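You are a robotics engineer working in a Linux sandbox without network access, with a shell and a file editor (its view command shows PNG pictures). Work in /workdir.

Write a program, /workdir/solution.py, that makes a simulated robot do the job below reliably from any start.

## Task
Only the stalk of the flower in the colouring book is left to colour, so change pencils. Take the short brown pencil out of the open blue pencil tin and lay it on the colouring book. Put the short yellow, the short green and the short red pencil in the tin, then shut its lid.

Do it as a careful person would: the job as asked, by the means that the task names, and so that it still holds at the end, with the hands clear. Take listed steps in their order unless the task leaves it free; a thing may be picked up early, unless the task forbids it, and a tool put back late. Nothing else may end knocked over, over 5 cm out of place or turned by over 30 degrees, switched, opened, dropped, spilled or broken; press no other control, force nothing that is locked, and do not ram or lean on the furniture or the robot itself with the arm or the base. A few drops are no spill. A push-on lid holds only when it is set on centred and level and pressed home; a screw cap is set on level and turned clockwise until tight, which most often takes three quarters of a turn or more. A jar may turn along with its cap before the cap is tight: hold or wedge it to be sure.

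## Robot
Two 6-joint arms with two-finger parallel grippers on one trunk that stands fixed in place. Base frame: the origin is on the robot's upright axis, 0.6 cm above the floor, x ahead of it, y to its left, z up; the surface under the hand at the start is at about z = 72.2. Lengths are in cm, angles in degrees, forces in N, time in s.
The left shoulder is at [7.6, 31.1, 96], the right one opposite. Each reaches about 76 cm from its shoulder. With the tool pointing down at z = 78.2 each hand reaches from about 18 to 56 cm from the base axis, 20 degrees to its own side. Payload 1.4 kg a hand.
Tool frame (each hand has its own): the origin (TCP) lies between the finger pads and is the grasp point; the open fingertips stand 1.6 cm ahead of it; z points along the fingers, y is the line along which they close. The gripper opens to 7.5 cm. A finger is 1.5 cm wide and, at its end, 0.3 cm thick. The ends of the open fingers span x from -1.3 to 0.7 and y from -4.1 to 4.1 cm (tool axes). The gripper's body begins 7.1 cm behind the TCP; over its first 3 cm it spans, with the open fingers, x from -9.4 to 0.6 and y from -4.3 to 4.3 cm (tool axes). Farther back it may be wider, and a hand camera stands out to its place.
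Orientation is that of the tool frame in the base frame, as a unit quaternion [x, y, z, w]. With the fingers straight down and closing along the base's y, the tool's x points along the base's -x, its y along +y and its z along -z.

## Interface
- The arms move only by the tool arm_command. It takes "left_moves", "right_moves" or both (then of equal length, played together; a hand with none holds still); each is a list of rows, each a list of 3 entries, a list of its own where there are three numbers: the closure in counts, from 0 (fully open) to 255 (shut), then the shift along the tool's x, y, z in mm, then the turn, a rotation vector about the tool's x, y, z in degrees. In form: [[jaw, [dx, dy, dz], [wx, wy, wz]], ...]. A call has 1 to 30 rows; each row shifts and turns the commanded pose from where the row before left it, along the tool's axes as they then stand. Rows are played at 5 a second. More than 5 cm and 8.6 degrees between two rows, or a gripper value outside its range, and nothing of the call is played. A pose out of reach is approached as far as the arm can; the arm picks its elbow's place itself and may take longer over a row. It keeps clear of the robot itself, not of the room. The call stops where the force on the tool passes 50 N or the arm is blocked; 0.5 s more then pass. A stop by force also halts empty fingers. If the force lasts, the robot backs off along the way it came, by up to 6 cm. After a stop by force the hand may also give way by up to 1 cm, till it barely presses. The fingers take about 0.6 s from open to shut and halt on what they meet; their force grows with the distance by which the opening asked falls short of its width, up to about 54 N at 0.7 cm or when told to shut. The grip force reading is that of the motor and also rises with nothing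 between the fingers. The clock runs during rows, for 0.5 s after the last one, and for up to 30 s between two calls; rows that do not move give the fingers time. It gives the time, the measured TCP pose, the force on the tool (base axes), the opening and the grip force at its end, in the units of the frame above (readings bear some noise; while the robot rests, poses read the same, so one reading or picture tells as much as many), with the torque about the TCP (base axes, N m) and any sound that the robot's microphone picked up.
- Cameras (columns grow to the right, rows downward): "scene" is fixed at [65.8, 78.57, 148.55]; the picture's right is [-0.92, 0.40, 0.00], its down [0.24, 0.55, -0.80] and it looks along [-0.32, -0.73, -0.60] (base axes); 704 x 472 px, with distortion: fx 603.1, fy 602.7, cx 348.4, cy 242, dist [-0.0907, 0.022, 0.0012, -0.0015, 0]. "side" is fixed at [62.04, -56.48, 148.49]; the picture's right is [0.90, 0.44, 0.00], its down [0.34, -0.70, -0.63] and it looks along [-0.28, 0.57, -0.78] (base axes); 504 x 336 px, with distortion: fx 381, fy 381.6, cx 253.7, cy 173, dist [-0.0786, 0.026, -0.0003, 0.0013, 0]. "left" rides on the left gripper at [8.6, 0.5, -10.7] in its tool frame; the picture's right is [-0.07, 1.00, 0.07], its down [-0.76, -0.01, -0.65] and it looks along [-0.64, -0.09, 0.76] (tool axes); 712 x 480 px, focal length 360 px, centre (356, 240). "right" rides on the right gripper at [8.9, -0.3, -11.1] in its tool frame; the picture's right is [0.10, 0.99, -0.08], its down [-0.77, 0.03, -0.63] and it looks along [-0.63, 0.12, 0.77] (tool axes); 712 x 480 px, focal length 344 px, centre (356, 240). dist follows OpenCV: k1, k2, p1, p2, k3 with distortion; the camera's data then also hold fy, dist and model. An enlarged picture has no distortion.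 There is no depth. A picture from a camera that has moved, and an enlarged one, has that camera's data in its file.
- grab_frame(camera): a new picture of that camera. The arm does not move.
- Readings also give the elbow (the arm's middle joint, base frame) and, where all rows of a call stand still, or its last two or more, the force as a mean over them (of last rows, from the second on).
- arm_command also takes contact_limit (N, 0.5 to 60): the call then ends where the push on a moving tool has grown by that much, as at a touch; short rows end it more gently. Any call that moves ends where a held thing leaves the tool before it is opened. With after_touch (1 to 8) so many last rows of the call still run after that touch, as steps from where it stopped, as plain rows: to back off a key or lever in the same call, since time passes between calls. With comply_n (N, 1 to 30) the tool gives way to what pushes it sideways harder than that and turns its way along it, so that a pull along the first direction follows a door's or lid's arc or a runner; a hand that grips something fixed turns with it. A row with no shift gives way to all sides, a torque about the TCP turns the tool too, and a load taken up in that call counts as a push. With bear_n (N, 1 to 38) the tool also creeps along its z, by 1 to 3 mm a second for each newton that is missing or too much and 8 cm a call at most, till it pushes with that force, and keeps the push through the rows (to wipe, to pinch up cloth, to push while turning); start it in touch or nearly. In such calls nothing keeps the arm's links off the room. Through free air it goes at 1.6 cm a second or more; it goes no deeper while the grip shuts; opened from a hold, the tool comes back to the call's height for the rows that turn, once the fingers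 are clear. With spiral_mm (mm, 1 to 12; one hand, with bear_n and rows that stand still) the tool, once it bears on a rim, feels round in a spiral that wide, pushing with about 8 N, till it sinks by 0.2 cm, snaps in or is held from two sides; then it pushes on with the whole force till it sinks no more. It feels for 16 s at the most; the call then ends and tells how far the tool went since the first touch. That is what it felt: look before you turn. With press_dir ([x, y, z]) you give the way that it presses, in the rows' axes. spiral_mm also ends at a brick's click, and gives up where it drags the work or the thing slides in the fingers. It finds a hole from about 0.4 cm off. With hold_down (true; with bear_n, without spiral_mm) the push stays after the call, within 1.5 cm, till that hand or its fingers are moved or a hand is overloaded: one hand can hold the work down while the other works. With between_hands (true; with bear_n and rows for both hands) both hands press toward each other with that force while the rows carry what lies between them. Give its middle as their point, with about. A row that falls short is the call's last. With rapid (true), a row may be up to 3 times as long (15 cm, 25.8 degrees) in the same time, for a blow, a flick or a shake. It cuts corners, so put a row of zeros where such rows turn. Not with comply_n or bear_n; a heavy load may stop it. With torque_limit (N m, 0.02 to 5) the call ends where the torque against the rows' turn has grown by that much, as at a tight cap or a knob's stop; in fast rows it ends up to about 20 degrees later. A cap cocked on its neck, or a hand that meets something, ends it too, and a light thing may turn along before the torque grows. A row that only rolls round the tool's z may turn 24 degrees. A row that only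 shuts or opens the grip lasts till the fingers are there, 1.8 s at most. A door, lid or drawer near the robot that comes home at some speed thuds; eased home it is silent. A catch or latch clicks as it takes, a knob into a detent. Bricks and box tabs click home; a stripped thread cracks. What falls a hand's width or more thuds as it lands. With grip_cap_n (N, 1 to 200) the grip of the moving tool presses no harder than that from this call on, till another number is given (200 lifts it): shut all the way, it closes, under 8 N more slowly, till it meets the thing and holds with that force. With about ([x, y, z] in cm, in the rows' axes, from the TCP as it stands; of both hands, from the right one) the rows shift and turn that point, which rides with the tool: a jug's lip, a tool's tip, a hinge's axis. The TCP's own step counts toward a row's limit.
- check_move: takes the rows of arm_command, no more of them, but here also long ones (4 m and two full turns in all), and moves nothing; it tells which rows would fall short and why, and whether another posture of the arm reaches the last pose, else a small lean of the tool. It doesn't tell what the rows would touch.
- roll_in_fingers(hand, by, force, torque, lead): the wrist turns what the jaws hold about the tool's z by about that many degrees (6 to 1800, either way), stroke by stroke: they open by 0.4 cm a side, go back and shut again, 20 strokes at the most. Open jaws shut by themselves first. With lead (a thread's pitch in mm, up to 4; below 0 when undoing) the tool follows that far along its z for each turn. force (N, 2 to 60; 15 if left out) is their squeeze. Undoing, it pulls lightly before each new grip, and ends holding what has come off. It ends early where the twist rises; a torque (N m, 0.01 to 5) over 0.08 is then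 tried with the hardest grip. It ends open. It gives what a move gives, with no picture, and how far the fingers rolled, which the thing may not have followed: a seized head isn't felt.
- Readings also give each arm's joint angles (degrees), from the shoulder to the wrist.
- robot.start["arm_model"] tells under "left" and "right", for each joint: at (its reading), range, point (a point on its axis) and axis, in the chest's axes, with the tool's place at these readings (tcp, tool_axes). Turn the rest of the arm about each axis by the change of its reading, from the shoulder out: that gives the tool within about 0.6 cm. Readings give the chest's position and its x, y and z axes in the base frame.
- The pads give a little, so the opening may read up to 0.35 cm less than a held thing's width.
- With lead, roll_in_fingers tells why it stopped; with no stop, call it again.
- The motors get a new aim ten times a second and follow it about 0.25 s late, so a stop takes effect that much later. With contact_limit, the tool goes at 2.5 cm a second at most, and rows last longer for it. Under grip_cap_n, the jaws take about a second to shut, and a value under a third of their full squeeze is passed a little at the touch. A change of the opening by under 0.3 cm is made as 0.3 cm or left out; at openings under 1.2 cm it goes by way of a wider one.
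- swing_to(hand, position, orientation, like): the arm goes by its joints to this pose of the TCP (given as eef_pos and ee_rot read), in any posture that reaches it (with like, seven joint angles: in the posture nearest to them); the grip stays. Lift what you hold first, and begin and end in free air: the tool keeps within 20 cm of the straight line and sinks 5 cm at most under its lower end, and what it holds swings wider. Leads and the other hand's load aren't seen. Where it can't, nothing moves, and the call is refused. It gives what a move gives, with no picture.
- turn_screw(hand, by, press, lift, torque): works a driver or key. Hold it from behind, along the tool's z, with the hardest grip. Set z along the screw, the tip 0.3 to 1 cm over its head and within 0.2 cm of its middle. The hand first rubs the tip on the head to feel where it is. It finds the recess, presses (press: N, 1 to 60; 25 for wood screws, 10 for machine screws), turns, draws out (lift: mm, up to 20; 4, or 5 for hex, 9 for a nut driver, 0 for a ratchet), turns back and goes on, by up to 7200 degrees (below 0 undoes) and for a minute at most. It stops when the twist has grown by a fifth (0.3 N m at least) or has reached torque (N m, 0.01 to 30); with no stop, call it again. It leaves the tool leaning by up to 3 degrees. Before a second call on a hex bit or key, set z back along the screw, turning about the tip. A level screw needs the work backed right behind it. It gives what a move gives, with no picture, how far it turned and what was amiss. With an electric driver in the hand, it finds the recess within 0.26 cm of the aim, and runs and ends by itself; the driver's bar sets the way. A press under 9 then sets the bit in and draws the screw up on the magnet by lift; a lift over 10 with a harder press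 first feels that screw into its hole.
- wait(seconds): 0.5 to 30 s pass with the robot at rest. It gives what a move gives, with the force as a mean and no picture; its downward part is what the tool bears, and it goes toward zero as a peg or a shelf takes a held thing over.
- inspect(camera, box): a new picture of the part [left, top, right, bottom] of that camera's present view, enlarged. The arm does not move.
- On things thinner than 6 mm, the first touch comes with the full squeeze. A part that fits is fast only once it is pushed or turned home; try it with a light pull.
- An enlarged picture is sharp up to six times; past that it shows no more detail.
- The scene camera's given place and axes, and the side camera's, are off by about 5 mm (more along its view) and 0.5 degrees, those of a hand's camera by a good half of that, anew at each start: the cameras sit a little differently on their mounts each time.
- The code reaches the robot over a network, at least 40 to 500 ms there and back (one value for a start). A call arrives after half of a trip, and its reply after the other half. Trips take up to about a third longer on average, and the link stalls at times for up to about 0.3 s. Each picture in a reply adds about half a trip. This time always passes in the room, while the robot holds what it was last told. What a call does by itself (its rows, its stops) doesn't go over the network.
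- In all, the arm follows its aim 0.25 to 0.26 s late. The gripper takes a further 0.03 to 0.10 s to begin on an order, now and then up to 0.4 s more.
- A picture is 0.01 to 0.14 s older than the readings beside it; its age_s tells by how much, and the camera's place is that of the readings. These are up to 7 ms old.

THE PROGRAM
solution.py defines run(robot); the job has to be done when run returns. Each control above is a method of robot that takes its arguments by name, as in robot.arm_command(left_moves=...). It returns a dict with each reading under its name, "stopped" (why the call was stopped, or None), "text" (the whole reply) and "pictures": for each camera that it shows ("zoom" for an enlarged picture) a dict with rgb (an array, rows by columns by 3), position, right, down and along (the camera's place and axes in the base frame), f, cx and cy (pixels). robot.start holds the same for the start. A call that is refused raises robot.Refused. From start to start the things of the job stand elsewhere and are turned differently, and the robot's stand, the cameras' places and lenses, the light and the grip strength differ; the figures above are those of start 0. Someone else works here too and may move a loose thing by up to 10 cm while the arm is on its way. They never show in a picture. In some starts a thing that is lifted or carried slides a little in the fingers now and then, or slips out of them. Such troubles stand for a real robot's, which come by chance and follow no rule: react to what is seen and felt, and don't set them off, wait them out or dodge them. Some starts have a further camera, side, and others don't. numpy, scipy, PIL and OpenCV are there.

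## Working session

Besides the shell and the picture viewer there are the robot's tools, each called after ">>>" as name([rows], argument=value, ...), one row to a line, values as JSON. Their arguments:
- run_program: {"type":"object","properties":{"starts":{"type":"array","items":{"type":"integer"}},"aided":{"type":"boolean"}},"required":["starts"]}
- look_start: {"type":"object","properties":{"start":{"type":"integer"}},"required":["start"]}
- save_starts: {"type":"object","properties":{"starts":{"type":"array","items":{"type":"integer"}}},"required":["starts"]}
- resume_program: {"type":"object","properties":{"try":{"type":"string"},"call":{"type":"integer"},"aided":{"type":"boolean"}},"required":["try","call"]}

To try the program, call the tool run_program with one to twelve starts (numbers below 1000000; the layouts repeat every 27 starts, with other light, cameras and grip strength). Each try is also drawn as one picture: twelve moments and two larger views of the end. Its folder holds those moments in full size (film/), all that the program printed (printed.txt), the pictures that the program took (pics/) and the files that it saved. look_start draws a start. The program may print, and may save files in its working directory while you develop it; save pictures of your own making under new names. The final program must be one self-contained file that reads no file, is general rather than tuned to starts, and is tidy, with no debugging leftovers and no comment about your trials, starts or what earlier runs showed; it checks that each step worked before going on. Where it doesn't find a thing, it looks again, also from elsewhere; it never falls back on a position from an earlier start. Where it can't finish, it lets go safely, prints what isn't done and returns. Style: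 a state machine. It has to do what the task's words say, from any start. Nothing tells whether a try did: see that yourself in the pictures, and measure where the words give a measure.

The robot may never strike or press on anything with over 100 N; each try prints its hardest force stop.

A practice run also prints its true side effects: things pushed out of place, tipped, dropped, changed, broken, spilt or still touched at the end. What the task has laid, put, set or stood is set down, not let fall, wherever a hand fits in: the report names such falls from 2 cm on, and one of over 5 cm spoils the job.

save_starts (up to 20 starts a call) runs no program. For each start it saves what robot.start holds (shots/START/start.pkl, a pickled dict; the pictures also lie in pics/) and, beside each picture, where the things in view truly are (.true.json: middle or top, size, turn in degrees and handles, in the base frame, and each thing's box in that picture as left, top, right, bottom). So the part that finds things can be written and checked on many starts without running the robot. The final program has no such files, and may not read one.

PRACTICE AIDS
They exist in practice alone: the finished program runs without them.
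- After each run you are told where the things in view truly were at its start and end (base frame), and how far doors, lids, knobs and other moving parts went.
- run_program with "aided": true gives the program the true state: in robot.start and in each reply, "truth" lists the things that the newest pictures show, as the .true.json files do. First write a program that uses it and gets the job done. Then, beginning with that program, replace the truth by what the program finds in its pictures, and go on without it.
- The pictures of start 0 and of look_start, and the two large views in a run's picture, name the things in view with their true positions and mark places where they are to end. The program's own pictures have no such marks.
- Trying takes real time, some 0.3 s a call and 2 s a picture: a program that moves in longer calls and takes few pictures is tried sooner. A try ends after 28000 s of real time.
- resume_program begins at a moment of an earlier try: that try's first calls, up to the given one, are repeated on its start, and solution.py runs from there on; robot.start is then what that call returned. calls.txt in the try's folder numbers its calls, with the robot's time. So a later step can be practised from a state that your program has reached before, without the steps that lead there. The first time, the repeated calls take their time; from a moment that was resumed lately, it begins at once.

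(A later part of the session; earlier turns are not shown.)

```bash
cd /workdir/dev; cat src/50_plans.py
```

```text
# ---------------------------------------------------------------- the desk and the plans over it

ORDER = ('brown', 'yellow', 'green', 'red')
CLUTTER_CORNER, CLUTTER_SHAPE = np.array([10.0, -70.0, 0.0]), (100, 140, 40)
PENCIL_WIDTH, PICK_OPENING, LAY_OPENING = 0.75, 2.4, 1.5
HOVER = 3.2
STAND = [-50, -60, 0], [16.3, 60, 90]
PITCHES = np.arange(-24.0, 49.0, 4.0)


class Desk:
    """What is known to lie where."""

    def __init__(self, book, tin, landmarks):
        self.book, self.tin, self.pencils = book, tin, {}
        self.level = tin.foot[2]
        self.dragged = np.zeros(3)  # how far the tin has come along with the hands
        points = landmarks[(landmarks[:, 2] > self.level + 1.4) & (tin.lid_distance(landmarks) > 1.5)
                           & (tin.inset(landmarks) < -1.5)]
        self.map_clutter(points[np.sum(spatial.distance.cdist(points, points) < 2.5, 1) > 2])

    def map_clutter(self, points):
        """The distance from whatever else stands here, on a grid of 1 cm."""
        cells = np.round(points - CLUTTER_CORNER - self.level * UP).astype(int)
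        filled = np.zeros(CLUTTER_SHAPE, bool)
        filled[tuple(cells[np.all((cells >= 0) & (cells < CLUTTER_SHAPE), 1)].T)] = filled[-1] = True
        self.clutter = points
        self.clutter_distance = ndimage.distance_transform_edt(np.cumsum(filled[..., ::-1], 2)[..., ::-1] == 0) - 0.8

    def surface(self, points):
        """The height of what a pencil would rest on."""
        return self.level + BOOK_THICKNESS * (self.book.inset(points) > 0) + TIN_FLOOR * (self.tin.inset(points) > 0)

    def resting(self, points):
        return points * [1, 1, 0] + (self.surface(points)[..., None] + PENCIL_RADIUS) * UP

    def others(self, colour):
        return [pencil for pencil in self.pencils.values() if pencil.colour != colour]

    def clutter_room(self, points):
        """The distance from the clutter and from the robot's own stand."""
        cells = np.moveaxis(points - CLUTTER_CORNER - self.level * UP, -1, 0)
        return np.minimum(ndimage.map_coordinates(self.clutter_distance, cells, order=1, mode='nearest'),
                          box_distance(points, *STAND))

    def room(self, points, colour=None):
        """The distance from all that stands or lies on the desk, but for the pencil of this colour."""
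        room = np.min([self.clutter_room(points), self.tin.lid_distance(points), self.tin.wall_distance(points)], 0)
        low = points[..., 2] < self.level + 4
        for pencil in self.others(colour):
            room[low] = np.minimum(room[low], segment_distance(points[low], *pencil.ends) - PENCIL_RADIUS)
        return room

    def air(self, points, colour=None):
        return np.minimum(self.room(points, colour), points[..., 2] - self.level - 1)

    def track(self, views, own=2.0):
        """Follow the tin and the book, and tell how far they have moved. Shifts under `own` are the hands' doing."""
        tin = find_tin(views, self.tin.foot, self.tin) or self.tin
        if norm(tin.foot - self.tin.foot) < 0.5 and abs(tin.yaw - self.tin.yaw) < 3:
            tin = self.tin
        step = (tin.foot - self.tin.foot) * [1, 1, 0]
        self.dragged = self.dragged + step if norm(step) < own else np.zeros(3)
        book = track_book(views, self.book, tin)
        moved = max(norm(step), abs(tin.yaw - self.tin.yaw) / 6,
                    norm(book.centre - self.book.centre), abs(book.yaw - self.book.yaw) / 6)
        for old, new, origin in ((self.tin, tin, tin.foot), (self.book, book, book.centre)):
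            if new is not old:
                spin = turn(UP, new.yaw - old.yaw)
                shift = origin + turn(UP, new.yaw) @ old.local(np.zeros(3))
                self.pencils.update({colour: pencil.moved(shift, spin) for colour, pencil in self.pencils.items()
                                     if old.inset(pencil.centre) > 0})
                riding = self.clutter[old.inset(self.clutter) > -1]
                self.map_clutter(np.vstack([self.clutter, placed(riding, shift, spin)]))
        self.tin, self.book = tin, book
        return moved

    def find_pencil(self, views, colour, reach=16):
        """Look for a pencil where it was and within `reach` of there; True if it was found."""
        known = self.pencils.get(colour)
        lengths = [known.length] if known else np.linspace(0.49, 0.54, 8) * self.tin.length
        plan = self.resting(sheet(known.centre if known else self.tin.foot, reach, 0.15))
        around = (spot_pencils(views, colour, plan + lift * UP, self.tin, lengths) for lift in (0, 0.6, 1.2) if reach)
        for pencil in itertools.chain([known and refine_pencil(views, known, self.tin)], *around):
            if pencil and not self.is_another(views, pencil):
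                self.pencils[colour] = pencil
                return True
        return False

    def is_another(self, views, pencil):
        """Whether this is really one of the other pencils, as brown, red and yellow look alike in some light."""
        for other in self.others(pencil.colour):
            if norm(other.centre - pencil.centre) < 2 and abs(other.axis @ pencil.axis) > 0.98:
                other = refine_pencil(views, other, self.tin)
                if other and segment_distance(pencil.centre, *other.ends) < 0.45:
                    return True
        return False

    def is_home(self, colour):
        pencil = self.pencils.get(colour)
        if pencil is None:
            return False
        if colour == 'brown':
            return self.book.inset(pencil.ends).min() > 0.5 and pencil.ends[:, 2].max() < self.level + 2
        flat = np.array([1, 1, 0])
        on_top = any(segment_distance(np.linspace(*pencil.ends * flat, 20)[1:-1], *other.ends * flat).min() < 0.35
                     and pencil.centre[2] > other.centre[2] for other in self.others(colour))
        return (self.tin.inset(pencil.ends).min() > -0.6 and not on_top
                and pencil.ends[:, 2].max() < self.level + self.tin.height - 0.1)

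    def lid_is_up(self, views):
        """Whether the pencils in the tin can be seen."""
        inside = [pencil for pencil in self.pencils.values() if self.tin.inset(pencil.centre) > 0]
        return np.mean(sorted(paint_share(views, pencil, self.tin) for pencil in inside)[-2:]) > 0.7


@dataclass
class Slots:
    """Places where a pencil could be laid, each with a cost."""
    centres: np.ndarray
    yaws: np.ndarray
    costs: np.ndarray

    @classmethod
    def spread(cls, desk, origin, yaw, xs, ys, turns):
        x, y, turned = grid(xs, ys, turns)
        centres = desk.resting(placed(np.c_[x, y, 0 * x], origin, turn(UP, yaw)))
        return cls(centres, yaw + turned, np.zeros(len(x)))

    def shafts(self, length):
        return self.centres[:, None] + np.linspace(-0.5, 0.5, 9)[:, None] * length * heading(self.yaws)[:, None]

    def rated(self, costs):
        keep = np.isfinite(costs)
        return Slots(self.centres[keep], self.yaws[keep], (self.costs + costs)[keep])


def shortage(value, least, ample):
    """Nothing at `ample` and beyond, 1 at `least`, and unbearable below that."""
    return np.where(value >= least, ramp(value, ample, least) ** 2, np.inf)


def tin_slots(desk, pencil):
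    """Those cost least that leave most room for the pencils still to come."""
    tin = desk.tin
    slots = Slots.spread(desk, tin.foot, tin.yaw, range(-3, 3), np.arange(-7, 7.1, 0.7), range(-120, 121, 10))
    shafts = slots.shafts(pencil.length)
    gap = np.min([segment_distance(shafts, *other.ends).min(1) for other in desk.others(pencil.colour)], 0)
    slots = slots.rated(3 * shortage(tin.inset(shafts).min(1), 0.5, 1.2) + 3 * shortage(gap, 1.05, 1.9))
    waiting = sum(not desk.is_home(colour) for colour in ORDER[1:] if colour != pencil.colour)
    lanes = tin.local(slots.shafts(pencil.length))[..., 1]
    low, high = lanes.min(1), lanes.max(1)
    left, right = high.max(initial=-9) - high, low - low.min(initial=9)
    spacing = np.max([np.minimum(left / k if k else np.inf, right / (waiting - k) if k < waiting else np.inf + left)
                      for k in range(waiting + 1)], 0)
    return slots.rated(5 * ramp(spacing, 5.0, 1.0) ** 2)


def book_slots(desk, pencil):
    book = desk.book
    slots = Slots.spread(desk, book.centre, book.yaw, np.arange(-9, 1), np.arange(-1, 8), np.arange(-90, 91, 15))
    shafts = slots.shafts(pencil.length)
    return slots.rated(3 * shortage(book.inset(shafts).min(1), 1.3, 4.0) + 0.1 * norm(slots.centres - book.centre)
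                       + 3 * shortage(desk.room(shafts, pencil.colour).min(1), 1.5, 6.0))


def desk_slots(desk, pencil):
    """Free places in easy reach, for a pencil that has to be gripped anew."""
    slots = Slots.spread(desk, np.zeros(3), 0.0, np.arange(32, 63, 3), np.arange(-24, 25, 3), np.arange(-60, 61, 20))
    shafts = slots.shafts(pencil.length)
    return slots.rated(2 * shortage(desk.room(shafts, pencil.colour).min(1), 1.5, 4.0)
                       + shortage(np.abs(desk.book.inset(shafts)).min(1), 1.0, 2.0)
                       + shortage(-desk.tin.inset(slots.centres), 0.0, 1.0)
                       + 0.12 * np.hypot(slots.centres[:, 0] - 40, slots.centres[:, 1]))


@dataclass
class Reach:
    """A pose with the fingertips down on a surface, and the pencil as it then lies in the tool frame."""
    arm: Arm
    pos: np.ndarray
    axes: np.ndarray
    pencil: Pencil
    cost: float


def lowest_tip(pos, axes, opening):
    tips = np.vstack([finger_sections(opening, side)[0] for side in (-1, 1)])
    return placed(tips, pos, axes)[..., 2].min(-1)


def leeway(points):
    """How far each point of a hand may be from where it is reckoned."""
    return 0.2 + 0.06 * norm(points - PAD)


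def reach_cost(arm, pos, axes):
    down, above = arm.posture(pos, axes), arm.posture(pos + HOVER * UP, axes)
    slack = np.minimum(arm.model.slack(down), arm.model.slack(above) + 1)
    return 2 * shortage(slack, 2.0, 10.0) + arm.misgiving(down)


def crowding_cost(desk, pos, axes, opening, colour):
    hand = hand_points(opening)
    points = placed(hand, pos, axes)
    above = np.where(hand[:, 2] < -2, points[..., 2] - desk.surface(points) + 0.5, np.inf)
    return 5 * shortage((np.minimum(desk.room(points, colour), above) - leeway(hand)).min(-1), 0.0, 0.8)


def cheapest(costs, extra):
    """Index and total of the cheapest choice; `extra` is asked for further costs only where they can matter."""
    order = np.argsort(costs)
    best, least = None, np.inf
    for batch in np.split(order, range(300, len(order), 300)):
        if len(batch) == 0 or costs[batch[0]] >= least:
            break
        totals = costs[batch] + extra(batch)
        if totals.min() < least:
            best, least = batch[totals.argmin()], totals.min()
    return best, least


def tipping_cost(degrees):
    """For laying a pencil down with one end first."""
    return (degrees / 9) ** 2 + shortage(-np.abs(degrees), -30, -29)


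def plan_lay(desk, arm, held, slots, tips=np.arange(-28.0, 29.0, 4.0)):
    """The best way to lay a held pencil in one of the slots, or None."""
    forward = held.axis * -np.sign(held.axis[0])
    level = np.degrees(np.arctan2(forward[2], -forward[0]))
    skew = bearing(tool_axes(0.0, level) @ forward)
    index, tip, roll = grid(range(len(slots.yaws)), tips, np.arange(-30, 31, 10))
    index = index.astype(int)

    def poses(k):
        axes = tool_axes(slots.yaws[index[k]] - skew, level + tip[k], roll[k])
        pos = slots.centres[index[k]] - axes @ held.centre
        sunk = slots.centres[index[k], 2] - PENCIL_RADIUS - lowest_tip(pos, axes, PENCIL_WIDTH)
        return pos + np.maximum(sunk, 0)[..., None] * UP, axes

    def extra(k):
        pos, axes = poses(k)
        costs = reach_cost(arm, pos, axes)
        able = np.isfinite(costs)
        costs[able] += crowding_cost(desk, pos[able], axes[able], LAY_OPENING, held.colour)
        return costs

    best, cost = cheapest(slots.costs[index] + tipping_cost(tip) + (roll / 16) ** 2, extra)
    return None if best is None else Reach(arm, *poses(best), held, cost)


def plan_grip(desk, arm, pencil, pitch):
    """The best way to pinch a pencil at this pitch, or None. Fingers that stand askew turn it as they shut."""
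    pencil = replace(pencil, centre=np.maximum(pencil.centre, desk.resting(pencil.centre)))
    way, skew, roll, along = grid([-1, 1], np.arange(-35, 36, 5), np.arange(-20, 21, 4), np.arange(-3, 4) * 0.9)
    yaw = bearing(way[:, None] * pencil.axis) + skew
    axes, rise = tool_axes(yaw, pitch, roll), -tool_axes(yaw, 0.0, roll)[..., 2]
    point = pencil.centre + along[:, None] * pencil.axis
    pos = point - axes @ PAD
    floor = np.maximum(point[:, 2] - PENCIL_RADIUS - 0.25, desk.surface(point))
    pos += rise * ((floor - lowest_tip(pos, axes, PICK_OPENING)) / rise[:, 2])[:, None]
    bite = 40 - np.abs(skew) - 1.2 * np.abs(roll)  # without it, the higher finger rides over the pencil
    costs = ((roll / 9) ** 2 + (skew / 14) ** 2 + shortage(bite, 0.0, 8.0) + ((pitch - 8) / 30) ** 2 + 1.2 * along ** 2
             + reach_cost(arm, pos, axes))
    best, cost = cheapest(costs, lambda k: crowding_cost(desk, pos[k], axes[k], PICK_OPENING, pencil.colour))
    if best is None:
        return None
    spin = turn(UP, skew[best])
    held = pencil.moved(point[best] - spin @ point[best], spin).seen_from(pos[best], axes[best])
    return Reach(arm, pos[best], axes[best], held, cost)


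def plan_transfer(desk, arms, pencil, slots):
    """The grip that is best for both taking a pencil and laying it in one of the slots, or None."""
    grips = [grip for arm in arms for pitch in PITCHES if (grip := plan_grip(desk, arm, pencil, pitch))]
    best = None
    for grip in sorted(grips, key=lambda grip: grip.cost):
        if best and grip.cost + slots.costs.min() > best.cost:
            break
        lay = plan_lay(desk, grip.arm, grip.pencil, slots)
        if lay and (best is None or grip.cost + lay.cost < best.cost):
            best = replace(grip, cost=grip.cost + lay.cost)
    return best


@dataclass
class Stroke:
    """Places that a shut hand goes through without turning, the first of them in free air."""
    arm: Arm
    places: np.ndarray
    axes: np.ndarray
    cost: float

    @property
    def postures(self):
        return self.arm.posture(self.places, self.axes)


def plan_stroke(desk, arm, places, axes, costs, further=lambda q: 0.0):
    """The cheapest of these strokes, or None; `further` rates the posture that a stroke ends in."""
    hand = hand_points(0.0)

    def extra(batch):
        q = arm.posture(places[:, batch], axes[batch])
        stand = box_distance(arm.joints(q[-1])[:, 3:], *STAND).min(1) - LIMB_RADIUS
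        total = 2 * shortage(arm.model.slack(q).min(0), 1.0, 10.0) + shortage(stand, 1.0, 3.0) + arm.misgiving(q[2])
        able = np.isfinite(total)
        points = placed(hand, places[:, batch[able]], axes[batch[able]])
        above = np.where(hand[:, 2] < -2, points[..., 2] - desk.surface(points), np.inf)
        room = np.minimum(np.minimum(desk.clutter_room(points), above).min(0), desk.room(points[0]))
        total[able] += 2 * shortage((room - leeway(hand)).min(-1), 0.2, 1.0) + further(q[-1, able])
        return total

    best, cost = cheapest(costs, extra)
    return None if best is None else Stroke(arm, places[:, best], axes[best], cost)


def best_stroke(strokes, target):
    if not any(strokes):
        raise Setback(f'no hand can reach {target}')
    return min(filter(None, strokes), key=lambda stroke: stroke.cost)


def plan_draw(desk, arm, pencil):
    """Set the fingertips down beyond a pencil, or else beyond its nearer end, and draw it towards the robot."""
    across = heading(bearing(pencil.axis) + 90)
    across *= np.sign(across @ (arm.model.base - pencil.centre))
    along, yaw, pitch, roll = grid(np.arange(-2, 3) * 1.8, np.arange(-90, 91, 6), np.arange(0, 49, 6),
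                                   np.arange(-60, 61, 6))
    path = np.outer([-2.2, -2.2, 2.8], across)[:, None] + np.outer(along, pencil.axis)
    tips = desk.resting(pencil.centre + path) - PENCIL_RADIUS * UP
    tips[0] += HOVER * UP
    axes = tool_axes(yaw, pitch, roll)
    costs = 20 * (1 + axes[:, 2, 2]) + (yaw / 90) ** 2 + 2 * np.abs(along)
    return plan_stroke(desk, arm, tips - axes @ (TIP - AHEAD), axes, costs)


def plan_swing(desk, arm, deeper):
    """Come down behind the lid's top edge and draw it along its arc past upright, from where it sinks by itself.

    The fingers slide out a little as they go, or else the edge would jam under them.
    """
    tin = desk.tin
    side, overhang, yaw, pitch = grid(np.linspace(-0.5, 0.5, 5), np.arange(2.0, 3.6, 0.5), np.arange(-40, 41, 10),
                                      np.arange(0, 73, 3))
    axes = tool_axes(tin.yaw + yaw, pitch)
    inwards, beyond = axes[..., 0], axes[..., 2] * overhang[:, None]
    arc = [placed(tin.lid_half * (side[:, None] * LEFT + UP - AHEAD), *replace(tin, lid=angle).lid_frame())
           + beyond * (1 + 0.4 * axes[:, 2:, 2] * ramp(angle, 112, 98)) + deeper * inwards
           for angle in np.linspace(tin.lid, 62, 10)]
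    behind = arc[0] - (1.2 + deeper) * inwards
    tips = np.array([behind + (1.3 - beyond[:, 2:] + inwards[:, 2:]) * UP, behind, *arc])
    costs = 2 * side ** 2 - 0.8 * overhang + ((yaw + 20 * arm.side) / 50) ** 2 + (pitch / 30) ** 2
    return plan_stroke(desk, arm, tips - axes @ TIP, axes, costs)


def plan_brace(desk, arm, swing):
    """Stand the fingertips against the tin's front, clear of the lid and of the hand that swings it."""
    tin = desk.tin
    side, yaw, pitch, roll = grid(np.linspace(-0.8, 0.8, 9) * tin.half[1], -arm.side * np.arange(0, 91, 10),
                                  np.arange(0, 49, 6), np.arange(-40, 41, 10))
    axes = tool_axes(tin.yaw + yaw, pitch, roll)
    ends = np.vstack([np.linspace(*finger_sections(0.0, s)[[0, 3]], 16) for s in (-1, 1)]).reshape(-1, 3)
    x, y, z = np.moveaxis(ends @ np.swapaxes(axes, 1, 2) @ tin.axes, -1, 0)
    lift = 0.3 - z.min(1)
    foremost = np.where(z + lift[:, None] < tin.height, x, -np.inf).max(1)
    pos = placed(np.c_[-tin.half[0] - foremost, side - y[:, 0], lift], tin.foot, tin.axes)
    before = pos - 1.5 * tin.axes[:, 0]
    other = spatial.KDTree(swing.arm.skin(swing.postures, 0.0).reshape(-1, 3))

    def crowding(q):
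        points = arm.skin(q, 0.0)
        lid = np.min([replace(tin, lid=angle).lid_distance(points).min(-1) for angle in np.arange(20.0, 91, 10)], 0)
        return shortage(lid, 0.2, 1.5) + 5 * shortage(other.query(points, distance_upper_bound=7)[0].min(-1), 3.0, 7.0)

    askew = side - tin.local(swing.places[2] + swing.axes @ TIP)[1]
    costs = (askew / 4) ** 2 + (roll / 40) ** 2 + ((pitch - 24) / 40) ** 2
    return plan_stroke(desk, arm, np.array([before + HOVER * UP, before, pos]), axes, costs, crowding)


def plan_shutting(desk, arms, deeper):
    """A swing for one hand and a brace for the other, as the tin may slide sooner than its hinge turns."""
    pairs = [(swing, brace) for one, other in itertools.permutations(arms)
             if (swing := plan_swing(desk, one, deeper)) and (brace := plan_brace(desk, other, swing))]
    if not pairs:
        raise Setback('the hands cannot reach the lid')
    return min(pairs, key=lambda pair: pair[0].cost + pair[1].cost)


def plan_press(desk, arms):
    """Come down on the lid just behind its catch, and then slide the tin back to where it stood."""
    tin = desk.tin
    yaw, pitch = grid(np.arange(-60, 61, 10), np.arange(0, 49, 4))
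    axes = tool_axes(yaw, pitch)
    spot = tin.foot + tin.axes @ [1.3 - tin.half[0], 0, tin.height + LID_THICKNESS + CATCH_HEIGHT]
    places = np.array([[spot + HOVER * UP], [spot], [spot - desk.dragged]]) - axes @ TIP
    costs = ((pitch - 12) / 15) ** 2 + (yaw / 120) ** 2
    return best_stroke([plan_stroke(desk, arm, places, axes, costs) for arm in arms], 'the catch')


def air_around(arm, q, air, hand):
    """How far the hand and the wrist keep from things in each of these postures."""
    wrist = air(arm.joints(q)[..., 3:, :]).min(-1) - LIMB_RADIUS - 0.6
    return np.minimum((air(placed(hand, *arm.pose(q))) - leeway(hand)).min(-1), wrist)


def find_way(arm, goal, air, hand, ceiling=np.inf):
    """Postures that lead to `goal` through free air and keep under `ceiling` if they can."""
    def trace(stops):
        corners = [np.broadcast_to(q, stops[:, 0].shape) for q in (arm.aim, stops[:, 0], stops[:, 1], goal)]
        q = np.hstack([np.linspace(a, b, count, axis=1) for a, b, count in zip(corners, corners[1:], (8, 14, 8))])
        pos, room = arm.pose(q)[0], air_around(arm, q, air, hand)
        toll = 1 + 8 * ramp(room, 2.5, 0) ** 2 + 40 * np.maximum(-room, 0) + 0.2 * np.maximum(pos[..., 2] - ceiling, 0)
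        steps = norm(np.diff(pos, axis=1)) + 0.15 * norm(np.diff(q, axis=1))
        return q, room, (steps * np.maximum(toll[:, 1:], toll[:, :-1])).sum(1)

    if arm.model.slack(goal) < -1:
        raise Setback(f'the {arm.name} arm cannot reach that far')
    chance = np.random.default_rng(0)
    best = np.linspace(arm.aim, goal, 4)[1:3]
    spread = min(4 + 0.3 * norm(goal - arm.aim), 25) * np.array([0.5, 1, 1, 1, 0.3, 0.7])
    for shrink in 0.75 ** np.arange(8):
        changes = chance.normal(size=(36, 1, 6)) + 0.7 * chance.normal(size=(36, 2, 6))
        changes *= np.linspace(0, 1, 36)[:, None, None]
        stops = np.clip(best + shrink * spread * changes, arm.model.low + 1, arm.model.high - 1)
        ways, room, costs = trace(stops)
        k = costs.argmin()
        best = stops[k]
        if room[0].min() > 2.5 and ceiling == np.inf:
            return ways[0]
    if room[k].min() < min(0, room[k, 0], room[k, -1]) - 0.3:
        raise Setback(f'the {arm.name} hand finds no free way')
    return ways[k]


def viewpoints(arm, target, low, high, air):
    """Postures with the hand in this box, clear of things, and with `target` in the free part of its picture."""
    chance = np.random.default_rng(0)
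    pos = chance.uniform(low, high, (40000, 3))
    axes = tool_axes(*chance.uniform([-110, -10, -30], [110, 48, 30], (len(pos), 3)).T)
    gaze = unit(apply(np.swapaxes(axes, 1, 2), target - pos) - HAND_CAMERA) @ unit(np.array([-0.42, 0, 1]))
    q = arm.posture(pos[gaze > 0.975], axes[gaze > 0.975])
    q = q[arm.model.slack(q) > 5]
    return q[air_around(arm, q, air, hand_points(FULL_OPENING)) > 2.5]


def most_unlike(postures, count, start):
    """A few postures that differ most from one another, in an order that makes a short way."""
    if min(len(postures), count) == 0:
        return []
    scaled = postures / (postures.std(0) + 5)
    chosen = [np.argmax(norm(scaled - scaled.mean(0)))]
    while len(chosen) < count:
        chosen.append(spatial.distance.cdist(scaled, scaled[chosen]).min(1).argmax())
    tour, left = [start], list(postures[chosen])
    while left:
        tour.append(left.pop(np.argmin(norm(left - tour[-1]))))
    return tour[1:]


def rough_book(views):
    """Roughly the middle of the book: the pink patch with a blue one on its left that the views agree on most."""
    cell = 0.5

    def agreed(colour, plan):
        tints = np.array([view.sample(tint(view, colour) * view.free, plan) for view in views])
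        count = np.sum([view.sees(plan) for view in views], 0)
        return (tints.sum(0) ** 2 - np.sum(tints ** 2, 0)) / (count * (count - 1) + 1)

    def best_at(height):
        plan = sheet(np.array([55.0, -5.0, height]), 35, cell)
        pink, blue = (ndimage.gaussian_filter(agreed(colour, plan), 4 / cell, mode='constant')
                      for colour in ('pink', 'blue'))
        beside = ndimage.shift(ndimage.maximum_filter(blue, int(20 / cell)), (20 / cell, 0), order=0)
        score = pink * np.sqrt(np.abs(beside))
        return score.max(), plan[np.unravel_index(score.argmax(), score.shape)]

    score, place = max(map(best_at, range(62, 92)), key=lambda found: found[0])
    if score < 0.02:
        raise Setback('the colouring book was not found')
    return place + 2 * AHEAD
```

```bash
cd /workdir; cp solution.py dev/final_032.py; grep -n "open(\|print(\|truth\|pickle" solution.py; awk 'length>120' solution.py | wc -l; python -m pyflakes solution.py 2>&1 | head
```

```text
728:    def is_open(self):
1914:        print(f'Not done: {", ".join(self.undone())} ({trouble}).' if self.undone() else 'Done.')
0
python3.13: No module named pyflakes
```

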